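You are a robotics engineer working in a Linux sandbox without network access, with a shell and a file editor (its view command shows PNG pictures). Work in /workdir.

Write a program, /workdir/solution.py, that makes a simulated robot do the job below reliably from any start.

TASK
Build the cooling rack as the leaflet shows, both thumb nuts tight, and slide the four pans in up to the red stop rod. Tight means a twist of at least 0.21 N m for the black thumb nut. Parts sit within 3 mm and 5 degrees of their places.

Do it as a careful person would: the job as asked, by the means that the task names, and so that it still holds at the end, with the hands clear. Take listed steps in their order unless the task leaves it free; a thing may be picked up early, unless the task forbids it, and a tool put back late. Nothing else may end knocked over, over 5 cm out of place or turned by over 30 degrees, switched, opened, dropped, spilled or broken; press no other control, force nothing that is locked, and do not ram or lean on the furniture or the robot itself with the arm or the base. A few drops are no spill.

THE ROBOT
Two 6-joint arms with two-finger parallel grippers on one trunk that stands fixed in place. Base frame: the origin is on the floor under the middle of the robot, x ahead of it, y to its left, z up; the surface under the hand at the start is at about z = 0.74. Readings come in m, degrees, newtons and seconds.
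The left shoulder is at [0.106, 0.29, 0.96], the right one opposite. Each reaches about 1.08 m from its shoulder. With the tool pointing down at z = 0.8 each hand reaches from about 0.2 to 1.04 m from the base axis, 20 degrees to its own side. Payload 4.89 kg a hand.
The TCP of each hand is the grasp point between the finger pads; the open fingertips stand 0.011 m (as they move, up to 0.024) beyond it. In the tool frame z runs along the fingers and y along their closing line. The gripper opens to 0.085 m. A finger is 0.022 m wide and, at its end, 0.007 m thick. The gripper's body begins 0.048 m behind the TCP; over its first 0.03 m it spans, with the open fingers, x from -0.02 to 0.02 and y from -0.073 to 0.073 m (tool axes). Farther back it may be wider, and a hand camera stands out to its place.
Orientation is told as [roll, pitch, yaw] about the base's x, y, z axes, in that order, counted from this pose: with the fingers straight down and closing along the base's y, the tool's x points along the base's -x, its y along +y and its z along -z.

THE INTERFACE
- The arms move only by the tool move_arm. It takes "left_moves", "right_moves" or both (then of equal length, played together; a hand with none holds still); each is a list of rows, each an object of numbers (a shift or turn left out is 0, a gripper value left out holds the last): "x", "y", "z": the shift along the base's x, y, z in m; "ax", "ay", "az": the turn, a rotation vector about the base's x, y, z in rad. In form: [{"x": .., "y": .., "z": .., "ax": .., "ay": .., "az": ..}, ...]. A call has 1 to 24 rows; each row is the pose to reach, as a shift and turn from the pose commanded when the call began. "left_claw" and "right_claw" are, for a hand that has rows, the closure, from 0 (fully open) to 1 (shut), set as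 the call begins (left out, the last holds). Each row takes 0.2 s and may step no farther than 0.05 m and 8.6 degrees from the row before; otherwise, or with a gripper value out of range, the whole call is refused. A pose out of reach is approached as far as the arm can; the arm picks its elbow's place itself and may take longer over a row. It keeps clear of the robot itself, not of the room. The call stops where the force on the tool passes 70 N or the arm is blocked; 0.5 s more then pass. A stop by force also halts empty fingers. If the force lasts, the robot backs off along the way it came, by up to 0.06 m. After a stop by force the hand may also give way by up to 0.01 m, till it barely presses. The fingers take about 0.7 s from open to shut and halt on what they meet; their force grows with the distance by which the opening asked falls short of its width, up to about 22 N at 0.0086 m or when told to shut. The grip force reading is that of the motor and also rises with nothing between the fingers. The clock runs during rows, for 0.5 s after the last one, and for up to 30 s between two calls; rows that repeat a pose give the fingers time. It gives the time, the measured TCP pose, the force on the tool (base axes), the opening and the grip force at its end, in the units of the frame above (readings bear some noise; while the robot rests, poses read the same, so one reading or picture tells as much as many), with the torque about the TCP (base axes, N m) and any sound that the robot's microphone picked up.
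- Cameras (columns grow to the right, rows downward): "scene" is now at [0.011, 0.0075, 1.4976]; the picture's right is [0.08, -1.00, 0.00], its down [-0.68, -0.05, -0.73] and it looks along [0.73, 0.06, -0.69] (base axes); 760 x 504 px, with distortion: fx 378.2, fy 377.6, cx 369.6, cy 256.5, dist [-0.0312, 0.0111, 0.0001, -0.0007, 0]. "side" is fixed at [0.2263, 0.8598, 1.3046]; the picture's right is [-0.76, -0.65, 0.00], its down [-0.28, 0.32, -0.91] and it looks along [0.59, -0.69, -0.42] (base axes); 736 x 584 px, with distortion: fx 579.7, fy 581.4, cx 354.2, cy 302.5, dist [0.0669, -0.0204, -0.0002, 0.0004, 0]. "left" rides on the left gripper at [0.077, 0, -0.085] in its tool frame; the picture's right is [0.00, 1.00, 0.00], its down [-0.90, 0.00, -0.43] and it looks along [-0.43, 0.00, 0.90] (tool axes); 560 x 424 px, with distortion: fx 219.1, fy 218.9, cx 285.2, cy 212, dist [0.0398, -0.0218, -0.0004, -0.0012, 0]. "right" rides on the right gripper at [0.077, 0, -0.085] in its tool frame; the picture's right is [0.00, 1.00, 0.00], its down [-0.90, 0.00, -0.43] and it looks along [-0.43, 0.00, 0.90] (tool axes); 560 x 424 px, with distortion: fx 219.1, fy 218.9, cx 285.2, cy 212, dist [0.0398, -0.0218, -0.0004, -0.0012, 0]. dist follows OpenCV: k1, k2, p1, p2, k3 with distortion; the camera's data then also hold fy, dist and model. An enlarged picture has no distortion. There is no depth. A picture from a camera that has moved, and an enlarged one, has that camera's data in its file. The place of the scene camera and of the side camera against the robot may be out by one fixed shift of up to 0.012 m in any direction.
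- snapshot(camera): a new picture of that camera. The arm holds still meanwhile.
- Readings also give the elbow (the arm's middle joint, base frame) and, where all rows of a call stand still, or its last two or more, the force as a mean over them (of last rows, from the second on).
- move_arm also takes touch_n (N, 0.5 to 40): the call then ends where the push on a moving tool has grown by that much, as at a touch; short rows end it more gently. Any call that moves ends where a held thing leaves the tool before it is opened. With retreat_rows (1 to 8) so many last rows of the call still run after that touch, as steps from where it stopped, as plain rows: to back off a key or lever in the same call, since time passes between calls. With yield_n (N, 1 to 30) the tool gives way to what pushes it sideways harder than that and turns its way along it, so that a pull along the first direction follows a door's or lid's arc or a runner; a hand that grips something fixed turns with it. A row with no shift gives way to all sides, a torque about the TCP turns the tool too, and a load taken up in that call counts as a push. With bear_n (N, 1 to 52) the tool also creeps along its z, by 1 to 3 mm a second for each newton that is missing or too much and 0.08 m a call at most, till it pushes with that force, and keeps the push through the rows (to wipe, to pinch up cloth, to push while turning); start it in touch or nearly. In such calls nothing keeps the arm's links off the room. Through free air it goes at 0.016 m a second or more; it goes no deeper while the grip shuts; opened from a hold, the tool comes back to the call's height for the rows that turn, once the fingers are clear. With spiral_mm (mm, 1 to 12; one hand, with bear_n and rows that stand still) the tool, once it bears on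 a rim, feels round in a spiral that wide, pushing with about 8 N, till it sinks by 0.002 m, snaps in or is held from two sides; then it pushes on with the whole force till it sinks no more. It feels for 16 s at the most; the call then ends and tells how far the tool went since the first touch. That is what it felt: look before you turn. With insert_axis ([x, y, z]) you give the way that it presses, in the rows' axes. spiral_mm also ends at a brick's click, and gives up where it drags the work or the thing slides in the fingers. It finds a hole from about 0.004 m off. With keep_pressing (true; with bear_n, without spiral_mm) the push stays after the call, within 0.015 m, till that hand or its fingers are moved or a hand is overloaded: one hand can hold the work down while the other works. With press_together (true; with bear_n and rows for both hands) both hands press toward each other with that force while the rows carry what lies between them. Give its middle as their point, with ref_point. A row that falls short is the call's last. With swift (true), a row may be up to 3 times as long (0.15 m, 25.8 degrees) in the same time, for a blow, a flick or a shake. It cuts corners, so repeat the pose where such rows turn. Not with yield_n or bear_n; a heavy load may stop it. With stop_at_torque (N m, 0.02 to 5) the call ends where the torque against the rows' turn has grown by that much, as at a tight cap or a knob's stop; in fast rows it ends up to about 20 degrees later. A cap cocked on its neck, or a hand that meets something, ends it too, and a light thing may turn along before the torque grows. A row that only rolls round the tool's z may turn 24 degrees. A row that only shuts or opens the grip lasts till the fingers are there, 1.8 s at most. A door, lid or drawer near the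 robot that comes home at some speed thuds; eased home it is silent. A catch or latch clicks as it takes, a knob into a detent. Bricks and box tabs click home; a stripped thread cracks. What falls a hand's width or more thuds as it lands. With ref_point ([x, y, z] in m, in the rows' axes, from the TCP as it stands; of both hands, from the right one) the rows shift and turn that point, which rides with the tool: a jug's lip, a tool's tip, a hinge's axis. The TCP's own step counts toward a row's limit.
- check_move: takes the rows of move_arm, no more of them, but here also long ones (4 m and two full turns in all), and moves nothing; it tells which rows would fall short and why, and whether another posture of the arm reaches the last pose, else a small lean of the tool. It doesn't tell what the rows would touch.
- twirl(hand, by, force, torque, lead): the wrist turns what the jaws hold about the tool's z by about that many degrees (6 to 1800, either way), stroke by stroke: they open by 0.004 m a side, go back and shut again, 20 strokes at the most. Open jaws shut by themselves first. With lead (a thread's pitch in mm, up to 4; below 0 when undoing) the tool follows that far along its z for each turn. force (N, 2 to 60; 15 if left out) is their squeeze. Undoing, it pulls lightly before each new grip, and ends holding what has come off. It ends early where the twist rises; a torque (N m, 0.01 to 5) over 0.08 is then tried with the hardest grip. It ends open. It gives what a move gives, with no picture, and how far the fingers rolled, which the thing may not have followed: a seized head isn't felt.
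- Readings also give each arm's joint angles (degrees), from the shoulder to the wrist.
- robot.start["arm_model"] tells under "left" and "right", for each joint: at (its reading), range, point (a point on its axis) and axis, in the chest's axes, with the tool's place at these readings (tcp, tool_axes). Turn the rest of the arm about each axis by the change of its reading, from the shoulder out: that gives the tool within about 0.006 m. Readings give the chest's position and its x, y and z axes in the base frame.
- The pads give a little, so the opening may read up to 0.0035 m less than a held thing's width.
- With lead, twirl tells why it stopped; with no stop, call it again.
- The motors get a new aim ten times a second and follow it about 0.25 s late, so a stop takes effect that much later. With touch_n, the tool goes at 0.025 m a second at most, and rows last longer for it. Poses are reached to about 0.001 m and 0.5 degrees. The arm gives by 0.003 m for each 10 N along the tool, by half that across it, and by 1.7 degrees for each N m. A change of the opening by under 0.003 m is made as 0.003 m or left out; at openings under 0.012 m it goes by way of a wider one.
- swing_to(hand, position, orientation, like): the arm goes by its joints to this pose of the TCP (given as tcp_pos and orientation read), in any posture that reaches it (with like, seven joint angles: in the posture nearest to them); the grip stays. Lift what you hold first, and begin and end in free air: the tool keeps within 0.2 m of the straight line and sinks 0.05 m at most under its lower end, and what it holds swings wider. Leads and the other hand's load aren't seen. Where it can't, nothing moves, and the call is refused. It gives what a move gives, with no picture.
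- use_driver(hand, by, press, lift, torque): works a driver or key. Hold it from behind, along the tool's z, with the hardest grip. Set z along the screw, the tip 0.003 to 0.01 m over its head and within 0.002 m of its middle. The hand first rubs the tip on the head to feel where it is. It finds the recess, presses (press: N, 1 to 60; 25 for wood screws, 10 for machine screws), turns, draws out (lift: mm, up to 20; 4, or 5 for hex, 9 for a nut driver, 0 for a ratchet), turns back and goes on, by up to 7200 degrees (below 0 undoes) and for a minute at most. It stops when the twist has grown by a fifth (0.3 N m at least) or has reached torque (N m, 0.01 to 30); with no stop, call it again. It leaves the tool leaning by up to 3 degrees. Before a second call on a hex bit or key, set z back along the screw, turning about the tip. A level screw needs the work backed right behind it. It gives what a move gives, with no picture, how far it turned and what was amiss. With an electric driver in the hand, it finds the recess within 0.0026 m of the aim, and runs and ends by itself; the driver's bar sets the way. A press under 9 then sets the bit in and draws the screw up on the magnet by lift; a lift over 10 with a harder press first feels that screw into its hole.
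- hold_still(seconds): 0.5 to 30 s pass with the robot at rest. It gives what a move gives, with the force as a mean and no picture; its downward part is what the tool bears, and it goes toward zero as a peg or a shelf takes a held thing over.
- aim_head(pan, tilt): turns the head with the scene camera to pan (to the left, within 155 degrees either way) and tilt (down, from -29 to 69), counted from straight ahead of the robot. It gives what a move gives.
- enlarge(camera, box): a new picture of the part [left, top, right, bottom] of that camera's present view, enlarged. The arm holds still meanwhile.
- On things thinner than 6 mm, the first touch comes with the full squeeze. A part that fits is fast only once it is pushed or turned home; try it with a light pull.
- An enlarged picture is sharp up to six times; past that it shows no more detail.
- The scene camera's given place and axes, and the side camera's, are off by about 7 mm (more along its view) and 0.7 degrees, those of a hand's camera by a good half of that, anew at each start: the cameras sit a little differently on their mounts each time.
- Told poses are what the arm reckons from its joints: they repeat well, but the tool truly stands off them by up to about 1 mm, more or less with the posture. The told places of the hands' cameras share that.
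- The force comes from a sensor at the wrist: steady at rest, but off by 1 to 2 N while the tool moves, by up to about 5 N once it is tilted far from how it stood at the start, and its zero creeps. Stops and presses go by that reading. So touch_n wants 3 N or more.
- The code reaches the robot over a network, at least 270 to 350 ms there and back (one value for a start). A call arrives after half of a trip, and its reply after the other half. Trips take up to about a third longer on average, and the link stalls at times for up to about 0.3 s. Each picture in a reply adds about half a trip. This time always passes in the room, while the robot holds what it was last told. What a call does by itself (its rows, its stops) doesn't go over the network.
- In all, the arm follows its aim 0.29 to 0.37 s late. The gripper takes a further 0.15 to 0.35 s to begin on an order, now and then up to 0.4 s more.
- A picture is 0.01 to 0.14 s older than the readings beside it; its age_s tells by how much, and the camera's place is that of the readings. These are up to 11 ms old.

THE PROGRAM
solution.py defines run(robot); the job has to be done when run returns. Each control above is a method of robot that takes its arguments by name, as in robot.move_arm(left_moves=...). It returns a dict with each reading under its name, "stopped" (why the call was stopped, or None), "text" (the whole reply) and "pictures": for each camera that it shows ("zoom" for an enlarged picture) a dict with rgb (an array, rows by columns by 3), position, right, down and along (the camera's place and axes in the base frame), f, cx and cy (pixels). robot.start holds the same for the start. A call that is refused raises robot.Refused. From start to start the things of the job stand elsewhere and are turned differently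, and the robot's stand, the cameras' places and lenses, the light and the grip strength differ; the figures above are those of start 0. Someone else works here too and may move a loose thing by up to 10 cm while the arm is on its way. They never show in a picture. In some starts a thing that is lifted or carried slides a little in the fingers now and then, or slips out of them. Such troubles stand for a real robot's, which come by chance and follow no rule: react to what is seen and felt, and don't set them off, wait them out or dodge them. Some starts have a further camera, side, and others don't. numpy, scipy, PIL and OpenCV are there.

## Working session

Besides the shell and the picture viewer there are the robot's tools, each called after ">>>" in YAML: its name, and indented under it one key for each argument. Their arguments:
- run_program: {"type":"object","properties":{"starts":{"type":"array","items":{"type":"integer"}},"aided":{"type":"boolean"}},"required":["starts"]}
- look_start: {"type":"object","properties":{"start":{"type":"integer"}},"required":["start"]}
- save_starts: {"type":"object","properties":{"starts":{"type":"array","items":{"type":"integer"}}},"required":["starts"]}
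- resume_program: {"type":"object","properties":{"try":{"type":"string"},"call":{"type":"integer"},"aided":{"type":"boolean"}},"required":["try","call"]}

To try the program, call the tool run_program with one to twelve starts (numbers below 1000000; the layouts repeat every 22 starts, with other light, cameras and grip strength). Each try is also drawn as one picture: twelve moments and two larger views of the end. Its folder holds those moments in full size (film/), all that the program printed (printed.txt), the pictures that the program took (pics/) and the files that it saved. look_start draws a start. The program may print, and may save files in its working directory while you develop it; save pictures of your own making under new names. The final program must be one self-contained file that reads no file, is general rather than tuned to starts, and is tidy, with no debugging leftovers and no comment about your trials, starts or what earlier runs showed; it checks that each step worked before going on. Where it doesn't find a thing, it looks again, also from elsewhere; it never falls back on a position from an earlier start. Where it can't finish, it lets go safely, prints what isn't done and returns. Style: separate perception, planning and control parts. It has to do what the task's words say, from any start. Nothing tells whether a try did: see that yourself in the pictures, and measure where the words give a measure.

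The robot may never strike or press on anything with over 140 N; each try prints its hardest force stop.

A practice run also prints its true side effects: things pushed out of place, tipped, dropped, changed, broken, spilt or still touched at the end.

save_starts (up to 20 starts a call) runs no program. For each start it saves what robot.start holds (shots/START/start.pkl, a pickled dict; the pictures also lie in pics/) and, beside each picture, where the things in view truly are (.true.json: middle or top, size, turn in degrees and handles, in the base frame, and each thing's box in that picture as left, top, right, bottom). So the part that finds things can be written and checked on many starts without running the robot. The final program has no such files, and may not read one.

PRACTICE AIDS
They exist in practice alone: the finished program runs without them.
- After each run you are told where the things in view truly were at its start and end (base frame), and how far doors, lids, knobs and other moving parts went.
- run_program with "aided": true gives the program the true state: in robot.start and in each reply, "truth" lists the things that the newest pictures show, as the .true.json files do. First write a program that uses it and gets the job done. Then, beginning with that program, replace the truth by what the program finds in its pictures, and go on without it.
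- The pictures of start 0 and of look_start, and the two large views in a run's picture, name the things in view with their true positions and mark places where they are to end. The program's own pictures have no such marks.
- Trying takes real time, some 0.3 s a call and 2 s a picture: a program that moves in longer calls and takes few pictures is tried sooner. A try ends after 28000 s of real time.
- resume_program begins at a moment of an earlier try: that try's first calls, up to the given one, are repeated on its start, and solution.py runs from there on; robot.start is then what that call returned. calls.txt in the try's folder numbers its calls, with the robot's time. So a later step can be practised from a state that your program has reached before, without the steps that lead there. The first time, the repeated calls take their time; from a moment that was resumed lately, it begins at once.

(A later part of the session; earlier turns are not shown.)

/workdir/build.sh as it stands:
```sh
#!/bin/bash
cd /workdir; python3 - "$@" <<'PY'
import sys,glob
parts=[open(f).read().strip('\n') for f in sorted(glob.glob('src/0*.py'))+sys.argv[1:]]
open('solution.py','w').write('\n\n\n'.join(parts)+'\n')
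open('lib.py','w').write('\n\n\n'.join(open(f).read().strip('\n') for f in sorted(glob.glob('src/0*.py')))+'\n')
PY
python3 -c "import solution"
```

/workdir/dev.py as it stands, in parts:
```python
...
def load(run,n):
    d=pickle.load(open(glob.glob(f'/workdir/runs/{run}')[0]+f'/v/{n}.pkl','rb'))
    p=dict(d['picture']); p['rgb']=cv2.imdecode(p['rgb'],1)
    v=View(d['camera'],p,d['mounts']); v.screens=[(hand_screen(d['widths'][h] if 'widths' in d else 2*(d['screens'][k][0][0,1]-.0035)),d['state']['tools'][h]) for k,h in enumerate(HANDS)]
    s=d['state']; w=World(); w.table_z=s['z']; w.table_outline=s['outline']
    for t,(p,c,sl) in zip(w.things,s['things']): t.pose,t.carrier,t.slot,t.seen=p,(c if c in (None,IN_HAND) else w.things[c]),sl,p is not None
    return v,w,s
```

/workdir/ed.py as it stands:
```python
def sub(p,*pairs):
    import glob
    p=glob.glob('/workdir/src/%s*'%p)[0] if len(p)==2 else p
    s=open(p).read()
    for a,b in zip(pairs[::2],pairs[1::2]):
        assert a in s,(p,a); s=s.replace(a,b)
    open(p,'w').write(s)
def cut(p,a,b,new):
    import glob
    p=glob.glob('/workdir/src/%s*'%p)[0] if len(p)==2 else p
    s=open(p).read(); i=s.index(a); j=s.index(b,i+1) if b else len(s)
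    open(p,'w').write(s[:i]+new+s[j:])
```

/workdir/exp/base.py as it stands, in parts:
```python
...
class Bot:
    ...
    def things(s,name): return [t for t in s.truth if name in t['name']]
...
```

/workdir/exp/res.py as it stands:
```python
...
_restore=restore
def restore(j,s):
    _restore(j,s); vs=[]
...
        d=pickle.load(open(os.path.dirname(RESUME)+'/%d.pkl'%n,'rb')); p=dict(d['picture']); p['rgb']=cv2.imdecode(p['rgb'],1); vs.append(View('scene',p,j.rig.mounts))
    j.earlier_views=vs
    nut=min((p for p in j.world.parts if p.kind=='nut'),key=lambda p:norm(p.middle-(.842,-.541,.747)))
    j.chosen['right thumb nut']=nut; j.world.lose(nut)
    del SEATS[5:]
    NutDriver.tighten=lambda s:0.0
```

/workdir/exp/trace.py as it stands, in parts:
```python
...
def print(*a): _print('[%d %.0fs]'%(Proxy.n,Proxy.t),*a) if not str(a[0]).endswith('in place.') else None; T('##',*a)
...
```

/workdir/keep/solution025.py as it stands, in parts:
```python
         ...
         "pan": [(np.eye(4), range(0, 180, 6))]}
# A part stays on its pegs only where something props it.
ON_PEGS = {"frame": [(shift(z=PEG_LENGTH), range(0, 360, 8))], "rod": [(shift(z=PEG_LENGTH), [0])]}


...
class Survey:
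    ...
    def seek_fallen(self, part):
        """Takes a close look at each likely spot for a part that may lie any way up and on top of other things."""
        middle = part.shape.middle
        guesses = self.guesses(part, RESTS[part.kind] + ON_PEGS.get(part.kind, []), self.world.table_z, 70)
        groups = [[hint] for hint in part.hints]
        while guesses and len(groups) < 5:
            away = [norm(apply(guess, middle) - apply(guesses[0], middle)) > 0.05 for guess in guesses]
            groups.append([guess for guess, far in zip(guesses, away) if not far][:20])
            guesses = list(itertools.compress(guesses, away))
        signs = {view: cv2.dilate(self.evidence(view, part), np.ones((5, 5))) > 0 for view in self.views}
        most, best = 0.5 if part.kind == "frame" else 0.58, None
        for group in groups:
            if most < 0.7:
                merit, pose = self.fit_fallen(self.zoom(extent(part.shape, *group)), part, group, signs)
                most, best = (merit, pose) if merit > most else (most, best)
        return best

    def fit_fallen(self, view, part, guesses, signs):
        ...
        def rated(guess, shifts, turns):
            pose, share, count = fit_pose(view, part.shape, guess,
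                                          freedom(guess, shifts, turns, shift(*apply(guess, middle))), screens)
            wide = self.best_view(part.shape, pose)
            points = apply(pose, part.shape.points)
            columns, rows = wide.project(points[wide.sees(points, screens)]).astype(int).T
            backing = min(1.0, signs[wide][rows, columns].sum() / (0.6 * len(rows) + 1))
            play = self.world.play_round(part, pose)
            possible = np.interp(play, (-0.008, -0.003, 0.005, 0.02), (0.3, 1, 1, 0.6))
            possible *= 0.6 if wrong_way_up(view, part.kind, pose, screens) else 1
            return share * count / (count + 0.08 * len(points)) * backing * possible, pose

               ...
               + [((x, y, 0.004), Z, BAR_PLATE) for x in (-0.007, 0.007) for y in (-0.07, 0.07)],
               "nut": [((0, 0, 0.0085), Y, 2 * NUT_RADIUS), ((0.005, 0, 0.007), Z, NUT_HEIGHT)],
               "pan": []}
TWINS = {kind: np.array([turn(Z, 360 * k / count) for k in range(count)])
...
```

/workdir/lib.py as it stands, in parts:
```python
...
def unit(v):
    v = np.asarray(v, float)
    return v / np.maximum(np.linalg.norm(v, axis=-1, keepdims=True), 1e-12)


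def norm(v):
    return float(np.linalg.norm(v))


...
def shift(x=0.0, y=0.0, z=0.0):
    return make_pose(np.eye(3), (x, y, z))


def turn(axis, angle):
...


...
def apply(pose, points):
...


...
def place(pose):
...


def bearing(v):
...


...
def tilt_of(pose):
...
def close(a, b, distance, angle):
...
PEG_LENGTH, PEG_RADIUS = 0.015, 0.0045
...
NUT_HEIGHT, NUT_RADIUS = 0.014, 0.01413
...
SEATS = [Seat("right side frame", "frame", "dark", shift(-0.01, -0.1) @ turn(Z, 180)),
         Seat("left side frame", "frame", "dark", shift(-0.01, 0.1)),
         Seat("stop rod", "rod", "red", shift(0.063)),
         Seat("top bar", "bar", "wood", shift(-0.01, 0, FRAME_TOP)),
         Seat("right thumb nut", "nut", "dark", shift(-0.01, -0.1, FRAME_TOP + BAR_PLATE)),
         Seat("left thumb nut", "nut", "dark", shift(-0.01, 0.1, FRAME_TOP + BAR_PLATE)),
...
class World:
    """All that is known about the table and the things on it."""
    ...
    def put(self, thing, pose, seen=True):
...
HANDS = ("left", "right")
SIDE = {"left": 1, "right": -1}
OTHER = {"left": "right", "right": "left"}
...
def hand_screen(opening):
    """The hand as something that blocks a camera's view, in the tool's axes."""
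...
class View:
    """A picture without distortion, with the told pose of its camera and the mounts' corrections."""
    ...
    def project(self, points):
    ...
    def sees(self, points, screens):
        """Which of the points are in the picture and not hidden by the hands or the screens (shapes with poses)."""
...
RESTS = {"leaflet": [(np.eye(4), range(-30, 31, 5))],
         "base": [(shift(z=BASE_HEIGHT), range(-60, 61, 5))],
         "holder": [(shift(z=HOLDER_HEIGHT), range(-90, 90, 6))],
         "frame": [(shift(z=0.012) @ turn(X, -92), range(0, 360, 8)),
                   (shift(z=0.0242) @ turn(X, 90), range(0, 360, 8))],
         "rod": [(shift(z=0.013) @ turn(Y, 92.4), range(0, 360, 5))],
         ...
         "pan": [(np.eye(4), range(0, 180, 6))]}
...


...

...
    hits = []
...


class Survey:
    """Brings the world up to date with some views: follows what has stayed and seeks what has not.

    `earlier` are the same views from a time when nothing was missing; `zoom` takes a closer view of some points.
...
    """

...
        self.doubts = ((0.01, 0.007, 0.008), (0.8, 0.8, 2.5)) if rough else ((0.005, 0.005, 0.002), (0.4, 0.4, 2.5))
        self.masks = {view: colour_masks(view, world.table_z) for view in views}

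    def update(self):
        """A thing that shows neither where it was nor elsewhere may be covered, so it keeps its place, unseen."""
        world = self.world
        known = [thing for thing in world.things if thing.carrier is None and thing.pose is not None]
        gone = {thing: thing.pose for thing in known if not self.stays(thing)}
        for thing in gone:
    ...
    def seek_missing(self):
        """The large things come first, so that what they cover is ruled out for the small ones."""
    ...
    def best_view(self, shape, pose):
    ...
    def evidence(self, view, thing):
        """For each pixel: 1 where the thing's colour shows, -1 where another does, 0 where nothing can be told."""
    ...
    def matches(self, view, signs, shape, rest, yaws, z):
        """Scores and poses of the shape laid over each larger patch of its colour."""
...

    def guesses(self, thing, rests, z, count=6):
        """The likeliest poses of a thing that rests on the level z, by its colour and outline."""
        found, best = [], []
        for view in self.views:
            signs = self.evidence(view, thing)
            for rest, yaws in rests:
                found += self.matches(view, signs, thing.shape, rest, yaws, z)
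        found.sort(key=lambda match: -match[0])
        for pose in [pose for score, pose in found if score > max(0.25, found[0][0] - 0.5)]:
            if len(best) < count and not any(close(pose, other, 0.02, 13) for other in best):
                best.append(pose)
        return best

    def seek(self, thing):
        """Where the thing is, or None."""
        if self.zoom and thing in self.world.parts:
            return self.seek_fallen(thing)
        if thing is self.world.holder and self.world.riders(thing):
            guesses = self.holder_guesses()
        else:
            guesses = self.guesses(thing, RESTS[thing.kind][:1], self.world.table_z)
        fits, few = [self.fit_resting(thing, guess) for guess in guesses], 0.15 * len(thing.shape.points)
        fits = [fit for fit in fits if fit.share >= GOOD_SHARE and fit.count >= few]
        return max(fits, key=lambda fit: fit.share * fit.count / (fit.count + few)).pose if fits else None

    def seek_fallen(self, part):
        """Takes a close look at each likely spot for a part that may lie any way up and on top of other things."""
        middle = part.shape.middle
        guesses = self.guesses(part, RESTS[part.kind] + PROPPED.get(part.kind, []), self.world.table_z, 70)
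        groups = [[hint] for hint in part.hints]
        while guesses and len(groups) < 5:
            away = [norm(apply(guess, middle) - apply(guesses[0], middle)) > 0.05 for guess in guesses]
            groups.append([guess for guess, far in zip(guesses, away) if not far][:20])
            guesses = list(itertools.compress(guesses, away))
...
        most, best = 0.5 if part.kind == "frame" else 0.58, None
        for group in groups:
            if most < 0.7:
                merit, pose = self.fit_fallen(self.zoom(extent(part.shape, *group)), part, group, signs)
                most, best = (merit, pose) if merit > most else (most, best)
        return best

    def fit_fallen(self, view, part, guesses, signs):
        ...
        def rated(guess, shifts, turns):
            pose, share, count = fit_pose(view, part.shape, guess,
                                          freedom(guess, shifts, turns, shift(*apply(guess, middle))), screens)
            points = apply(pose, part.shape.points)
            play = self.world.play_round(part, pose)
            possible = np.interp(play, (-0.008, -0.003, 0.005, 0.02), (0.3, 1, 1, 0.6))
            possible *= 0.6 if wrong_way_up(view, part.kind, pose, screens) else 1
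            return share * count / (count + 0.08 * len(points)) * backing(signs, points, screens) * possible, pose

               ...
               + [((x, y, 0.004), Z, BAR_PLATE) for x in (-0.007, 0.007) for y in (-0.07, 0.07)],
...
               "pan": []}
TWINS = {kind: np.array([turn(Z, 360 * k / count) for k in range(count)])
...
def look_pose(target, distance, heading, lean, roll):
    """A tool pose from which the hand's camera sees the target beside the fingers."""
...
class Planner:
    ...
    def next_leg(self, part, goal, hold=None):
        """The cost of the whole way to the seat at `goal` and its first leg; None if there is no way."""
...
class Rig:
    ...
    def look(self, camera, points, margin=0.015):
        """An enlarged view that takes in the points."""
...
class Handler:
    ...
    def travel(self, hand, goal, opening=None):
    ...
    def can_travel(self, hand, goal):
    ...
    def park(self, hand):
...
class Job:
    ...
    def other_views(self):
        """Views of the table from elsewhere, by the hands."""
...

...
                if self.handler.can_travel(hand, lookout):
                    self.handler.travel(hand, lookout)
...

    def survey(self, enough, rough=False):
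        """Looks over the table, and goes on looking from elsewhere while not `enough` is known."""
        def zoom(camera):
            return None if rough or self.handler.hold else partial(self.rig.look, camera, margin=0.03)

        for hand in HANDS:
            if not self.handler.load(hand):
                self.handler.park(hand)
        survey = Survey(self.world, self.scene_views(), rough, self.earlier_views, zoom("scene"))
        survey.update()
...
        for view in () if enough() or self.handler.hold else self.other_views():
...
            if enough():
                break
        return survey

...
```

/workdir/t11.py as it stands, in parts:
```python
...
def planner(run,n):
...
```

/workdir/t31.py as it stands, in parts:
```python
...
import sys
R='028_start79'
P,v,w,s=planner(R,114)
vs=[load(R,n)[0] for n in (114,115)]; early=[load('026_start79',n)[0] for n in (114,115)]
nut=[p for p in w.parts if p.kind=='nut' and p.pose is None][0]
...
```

View /workdir/pics/a.png

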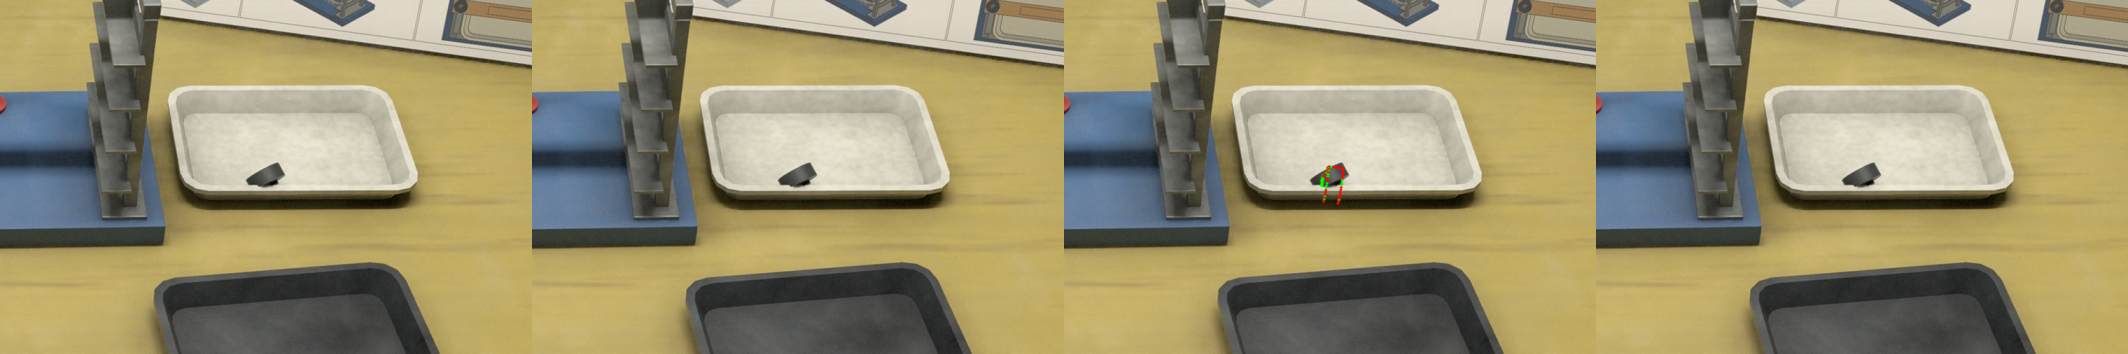

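```bash
cd /workdir && python3 - <<'E'
from ed import *
sub('04',
'''# A part stays on its pegs only where something props it.
ON_PEGS = {"frame": [(shift(z=PEG_LENGTH), range(0, 360, 8))], "rod": [(shift(z=PEG_LENGTH), [0])]}
''',
'''# Further ways in which a part stays only where something props it.
PROPPED = {"frame": [(shift(z=PEG_LENGTH), range(0, 360, 8))], "rod": [(shift(z=PEG_LENGTH), [0])],
           "nut": [(shift(z=NUT_RADIUS) @ turn(Y, tilt) @ shift(z=-NUT_HEIGHT / 2), range(0, 360, 30))
                   for tilt in (50, 130)]}
''',
'ON_PEGS.get','PROPPED.get',
'''    `earlier` are the same views from a time when nothing was missing; `zoom` takes a closer view of some points.
    """

    def __init__(self, world, views, rough=False, earlier=(), zoom=None):
        self.world, self.views, self.earlier, self.zoom = world, views, dict(zip(views, earlier)), zoom
''',
'''    `earlier` are the same views from a time when nothing was missing; `zoom` takes a closer view of some points.
    `witnesses` are surveys from elsewhere, which have to bear out a fallen part if they see its place.
    """

    def __init__(self, world, views, rough=False, earlier=(), zoom=None, witnesses=()):
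        self.world, self.views, self.earlier = world, views, dict(zip(views, earlier))
        self.zoom, self.witnesses = zoom, witnesses
''',
'''        signs = {view: cv2.dilate(self.evidence(view, part), np.ones((5, 5))) > 0 for view in self.views}
''',
'''        signs = {view: cv2.dilate(survey.evidence(view, part), np.ones((5, 5))) > 0
                 for survey in (self, *self.witnesses) for view in survey.views}
''',
'''            wide = self.best_view(part.shape, pose)
            points = apply(pose, part.shape.points)
            columns, rows = wide.project(points[wide.sees(points, screens)]).astype(int).T
            backing = min(1.0, signs[wide][rows, columns].sum() / (0.6 * len(rows) + 1))
''',
'''            points = apply(pose, part.shape.points)
''',
'''(count + 0.08 * len(points)) * backing * possible, pose''','''(count + 0.08 * len(points)) * backing(signs, points, screens) * possible, pose''',
'''class Survey:
''','''def backing(signs, points, screens):
    """How well, up to 1, the points are borne out by the signs (a mask for each view) in the views that see them."""
    hits = []
    for view, mask in signs.items():
        columns, rows = view.project(points[view.sees(points, screens)]).astype(int).T
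        hits.append(mask[rows, columns])
    most = max(map(len, hits))
    return min(1.0, *(hit.sum() / (0.6 * len(hit) + 1) for hit in hits if len(hit) >= 0.6 * most))


class Survey:
''')
sub('08',
'''    def survey(self, enough, rough=False):''','''    def close_view(self, points):
        """A view of the points from above by a hand, or by the scene camera if no hand can get there."""
        target, distance = np.mean(points, axis=0), 0.14 + norm(np.ptp(points, axis=0))
        for hand in sorted(HANDS, key=lambda hand: -SIDE[hand] * target[1]):
            self.handler.park(OTHER[hand])
            for aside, lean in ((0, 15), (0, 30), (45, 25), (-45, 25), (0, 45)):
                lookout = look_pose(target, distance, bearing(target - self.planner.arms[hand].root) + aside, lean, 0)
                if self.handler.can_travel(hand, lookout):
                    self.handler.travel(hand, lookout)
                    return self.rig.look(hand, points, 0.02)
        return self.rig.look("scene", points, 0.03)

    def survey(self, enough, rough=False):''',
'''        for view in () if enough() or self.handler.hold else self.other_views():
            Survey(self.world, [view], rough, zoom=zoom(view.camera)).seek_missing()
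''','''        if survey.zoom and not enough():
            survey.zoom = self.close_view
            survey.seek_missing()
        for view in () if enough() or self.handler.hold else self.other_views():
            Survey(self.world, [view], rough, zoom=zoom(view.camera), witnesses=[survey]).seek_missing()
''')
sub('05','''               "nut": [((0, 0, 0.0085), Y, 2 * NUT_RADIUS), ((0.005, 0, 0.007), Z, NUT_HEIGHT)],
''','''               "nut": [((0, 0, z), Y, 2 * NUT_RADIUS) for z in (0.005, 0.0085, 0.012)]
               + [((0.005, 0, 0.007), Z, NUT_HEIGHT), ((0.0125, 0, 0.0085), Z, 0.011)],
''')
E
./build.sh exp/trace.py; python lint.py; python t31.py plan | grep -v "merit 0.00"
cat > t32.py <<'E'
from dev import *
from t11 import planner
R='028_start79'
P,v,w,s=planner(R,114)
vs=[load(R,n)[0] for n in (114,115)]; early=[load('026_start79',n)[0] for n in (114,115)]
nut=[p for p in w.parts if p.kind=='nut' and p.pose is None][0]
rng=np.random.default_rng(0)
for k in range(6):
    ax=unit(np.array([.73,.44,.53])+rng.normal(size=3)*.03); c=np.array([.842,-.26,.757])+rng.normal(size=3)*.0008
    pose=shift(*c)@turn(np.cross(Z,ax),math.degrees(math.acos(ax[2])))@shift(z=-.007)
    w.put(nut,pose); t=time.time(); r=P.next_leg(nut,w.base.pose@SEATS[4].pose); print('plan',r and (round(r[0],1),r[1].pick.index,round(r[1].pick.grasp.width,3),r[1].put.station.kind),'%.0fs'%(time.time()-t))
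E
python t32.py
```

```text
undefined set()
unused {'__init__', '_'}
long 0
116
  group 1 [ 843 -259  754] -> merit 0.63 [ 846 -262  753] axis [0.73 0.44 0.53] 0s
   plan (np.float64(14.1), 14, 'seat') 14s
118
  group 1 [ 843 -259  754] -> merit 0.81 [ 844 -260  756] axis [0.68 0.4  0.61] 0s
   plan (np.float64(17.2), 4, 'seat') 0s
120
  group 1 [ 843 -259  754] -> merit 0.82 [ 841 -261  759] axis [0.74 0.43 0.52] 1s
   plan (np.float64(14.5), 16, 'seat') 17s
158
  group 1 [ 843 -259  754] -> merit 0.74 [ 841 -261  757] axis [0.74 0.44 0.52] 0s
   plan (np.float64(14.8), 16, 'seat') 17s
plan (np.float64(15.0), 18, 0.028, 'seat') 17s
plan (np.float64(15.2), 16, 0.028, 'seat') 18s
plan (np.float64(32.0), 14, 0.028, 'table') 12s
plan (np.float64(15.0), 14, 0.028, 'seat') 16s
plan (np.float64(15.0), 16, 0.028, 'seat') 18s
plan (np.float64(15.0), 14, 0.028, 'seat') 16s
```

```bash
cd /workdir && python3 - <<'E'
from ed import *
cut('04','    def guesses(self, thing','    def seek(self','''    def guesses(self, thing, rests, z):
        """Likely poses of a thing that rests on the level z, by its colour and outline; the likeliest come first."""
        found = []
        for view in self.views:
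            signs = self.evidence(view, thing)
            for rest, yaws in rests:
                found += self.matches(view, signs, thing.shape, rest, yaws, z)
        found.sort(key=lambda match: -match[0])
        return [pose for score, pose in found if score > max(0.25, found[0][0] - 0.5)]

''')
sub('04','''guesses = self.guesses(thing, RESTS[thing.kind][:1], self.world.table_z)''','''guesses = distinct(self.guesses(thing, RESTS[thing.kind][:1], self.world.table_z), 6)''',
'self.world.table_z, 70)','self.world.table_z)',
'groups.append([guess for guess, far in zip(guesses, away) if not far][:20])','groups.append(distinct([guess for guess, far in zip(guesses, away) if not far], 24))',
'def backing(','''def distinct(poses, count):
    """The first so many of the poses that differ from each other."""
    kept = []
    for pose in poses:
        if len(kept) < count and not any(close(pose, other, 0.02, 13) for other in kept):
            kept.append(pose)
    return kept


def backing(''')
E
./build.sh exp/trace.py; python lint.py; python t31.py | grep -v "merit 0.00"; cat t21.py
```

```text
undefined set()
unused {'_', '__init__'}
long 0
116
  group 24 [ 843 -259  754] -> merit 0.63 [ 846 -262  753] axis [0.73 0.44 0.53] 2s
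  group 7 [ 787 -155  754] -> merit 0.21 [ 779 -158  767] axis [-0.52 -0.08 -0.85] 2s
118
  group 24 [ 843 -259  754] -> merit 0.81 [ 844 -260  756] axis [0.68 0.4  0.61] 2s
120
  group 24 [ 843 -259  754] -> merit 0.82 [ 841 -261  759] axis [0.74 0.43 0.52] 3s
158
  group 24 [ 843 -259  754] -> merit 0.75 [ 841 -261  756] axis [0.73 0.44 0.52] 3s
from t17 import *
for d in drops(sys.argv[1]):
    w,lost,s,_=refind(*d); st=pickle.load(open('runs/%s/v/start.pkl'%d[0],'rb'))
    if lost[0].pose is not None: print(lost[0].middle,yaw_of(lost[0].pose),tilt_of(lost[0].pose),*chain(Planner(w,{h:Arm(h,st) for h in HANDS},s['tools']),lost[0],w.base.pose@SEATS[len(s['done'])].pose))
```

```bash
cd /workdir; cp keep/solution025.py lib_old.py; cat > t33.py <<'E'
# old vs new re-find on every recorded scene search (zoom views matched by position)
import sys,re,glob,pickle,time,numpy as np,cv2,os
import lib,lib_old
from multiprocessing import Pool
def load(L,run,n):
    d=pickle.load(open(f'{run}/v/{n}.pkl','rb')); p=dict(d['picture']); p['rgb']=cv2.imdecode(p['rgb'],1)
    v=L.View(d['camera'],p,d['mounts']); s=d['state']; v.screens=[(L.hand_screen(d['widths'][h]),s['tools'][h]) for h in L.HANDS]
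    w=L.World(); w.table_z=s['z']; w.table_outline=s['outline']
    for t,(p,c,sl) in zip(w.things,s['things']): t.pose,t.carrier,t.slot,t.seen=p,(c if c in (None,L.IN_HAND) else w.things[c]),sl,p is not None
    return v,w
def events():
    for run in sorted(glob.glob('runs/01[679]_*')+glob.glob('runs/02[02346]_*')):
        name=first=None; z=[]
        for l in open(run+'/trace.txt'):
            m=re.match(r'\[(\d+) ',l)
            if not m: continue
            n=int(m.group(1))
            if '=====' in l:
                z=[]
                if l.split('=====')[1]!=name: name=l.split('=====')[1]; first=None
            elif 'fit_fallen' in l: z.append(n)
            elif '] survey' in l and name:
                if first is None: first=(z[0]-1 if z else n)
                elif z: yield run,first,list(z)
def one(e):
    run,first,z=e; out=[]
    try:
      for L in (lib_old,lib):
        t=time.time(); zs=[load(L,run,n)[0] for n in z]; zs=[v for v in zs if v.camera=='scene']; w=load(L,run,z[0])[1]
        vs=[load(L,run,n)[0] for n in (z[0]-2,z[0]-1)]; early=[load(L,run,n)[0] for n in (first-1,first)]
        part=[p for p in w.parts if p.pose is None][0]
        pose=L.Survey(w,vs,False,early,lambda pts:min(zs,key=lambda v:L.norm(v.project(np.mean(pts,axis=0))-v.size/2))).seek(part)
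        out.append((pose,time.time()-t))
    except Exception as x: return None,f'{run} {z[0]} skip {type(x).__name__}'
    (a,ta),(b,tb)=out; m=part.shape.middle
    same=(a is None and b is None) or (a is not None and b is not None and lib.norm(lib.apply(a,m)-lib.apply(b,m))<.004 and a[:3,2]@b[:3,2]>.99)
    f=lambda p:None if p is None else ((lib.apply(p,m)*1000).astype(int).tolist(),round(lib.tilt_of(p)))
    return same,f'{run[5:]} {z[0]} {part.kind} {f(a)} {f(b)} {ta:.0f}s {tb:.0f}s'
if __name__=='__main__':
    R=Pool(2).map(one,list(events()),1); print(len(R),'events; same',sum(r[0] is not None and bool(r[0]) for r in R))
    for s,t in R:
        if not s: print(t)
E
export OMP_NUM_THREADS=1 OPENBLAS_NUM_THREADS=1; timeout 570 python t33.py
```

```text
104 events; same 92
016_start13 160 nut ([830, -486, 746], 180) ([827, -484, 749], 179) 2s 3s
016_start17 145 nut ([642, -532, 746], 0) ([640, -530, 749], 1) 1s 3s
016_start17 174 nut ([721, -433, 746], 180) ([708, -425, 760], 178) 2s 3s
017_start20 150 nut ([828, -385, 746], 0) None 2s 3s
020_start33 217 nut ([924, -20, 780], 168) ([931, -20, 774], 168) 8s 11s
020_start35 331 nut None ([728, 160, 754], 47) 4s 7s
020_start35 355 nut ([716, -89, 753], 77) ([1050, 84, 754], 126) 8s 11s
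020_start35 371 nut None ([892, 125, 753], 138) 4s 7s
020_start35 388 nut None ([975, 124, 753], 141) 5s 9s
020_start35 399 nut ([1199, 181, 753], 88) ([886, 128, 751], 41) 6s 3s
022_start48 202 nut ([738, -547, 746], 0) None 2s 3s
024_start72 259 nut ([719, -402, 745], 0) None 1s 3s
```

```bash
cd /workdir && python3 - <<'E'
from ed import *
sub('04','''            groups.append(distinct([guess for guess, far in zip(guesses, away) if not far], 24))
''','''            near = [guess for guess, far in zip(guesses, away) if not far]
            groups.append(distinct(near, 50 if part.kind == "nut" else 20))
''')
E
./build.sh exp/trace.py; python lint.py; export OMP_NUM_THREADS=1 OPENBLAS_NUM_THREADS=1; python t31.py | grep -v "merit 0.00"; timeout 520 python t33.py | grep -v 020_start35
```

```text
undefined set()
unused {'__init__', '_'}
long 0
116
  group 48 [1094 -176  747] -> merit 0.36 [1071 -195  758] axis [-0.45  0.89  0.05] 1s
  group 44 [ 843 -259  754] -> merit 0.63 [ 846 -262  753] axis [0.73 0.44 0.53] 4s
  group 7 [ 787 -155  754] -> merit 0.21 [ 779 -158  767] axis [-0.52 -0.08 -0.85] 1s
118
  group 44 [ 843 -259  754] -> merit 0.81 [ 844 -260  756] axis [0.68 0.4  0.61] 3s
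120
  group 44 [ 843 -259  754] -> merit 0.82 [ 841 -261  759] axis [0.74 0.43 0.52] 4s
158
  group 44 [ 843 -259  754] -> merit 0.75 [ 841 -261  756] axis [0.73 0.44 0.52] 4s
104 events; same 98
020_start33 217 nut ([924, -20, 780], 168) ([931, -20, 774], 168) 7s 15s
```

```bash
cd /workdir && ls && cat exp/res.py && wc -l src/*
```

```text
build.sh
crop.py
dev.py
e1.py
ed.py
exp
keep
lib.py
lib_old.py
lint.py
mg.sh
o1.txt
o2.txt
o3.txt
pics
runs
s2.py
s3.py
s4.py
sheet.py
shots
solution.py
src
start0
stats.py
t1.py
t10.py
t11.py
t12.py
t13.py
t14.py
t15.py
t16.py
t17.py
t18.py
t19.py
t2.py
t20.py
t21.py
t22.py
t23.py
t24.py
t25.py
t26.py
t27.py
t28.py
t29.py
t3.py
t30.py
t31.py
t32.py
t33.py
t4.py
t5.py
t6.py
t7.py
t8.py
t9.py
tr.sh
trace.txt
vw.py
RESUME='/workdir/runs/026_start79/v/s112.pkl'
_restore=restore
def restore(j,s):
    _restore(j,s); vs=[]
    for n in (114,115):
        d=pickle.load(open(os.path.dirname(RESUME)+'/%d.pkl'%n,'rb')); p=dict(d['picture']); p['rgb']=cv2.imdecode(p['rgb'],1); vs.append(View('scene',p,j.rig.mounts))
    j.earlier_views=vs
    nut=min((p for p in j.world.parts if p.kind=='nut'),key=lambda p:norm(p.middle-(.842,-.541,.747)))
    j.chosen['right thumb nut']=nut; j.world.lose(nut)
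    del SEATS[5:]
    NutDriver.tighten=lambda s:0.0
   119 src/00_geometry.py
   347 src/01_shapes.py
   101 src/02_arm.py
   270 src/03_fitting.py
   325 src/04_finding.py
   418 src/05_planning.py
   114 src/06_rig.py
   462 src/07_skills.py
   229 src/08_job.py
  2385 total
```

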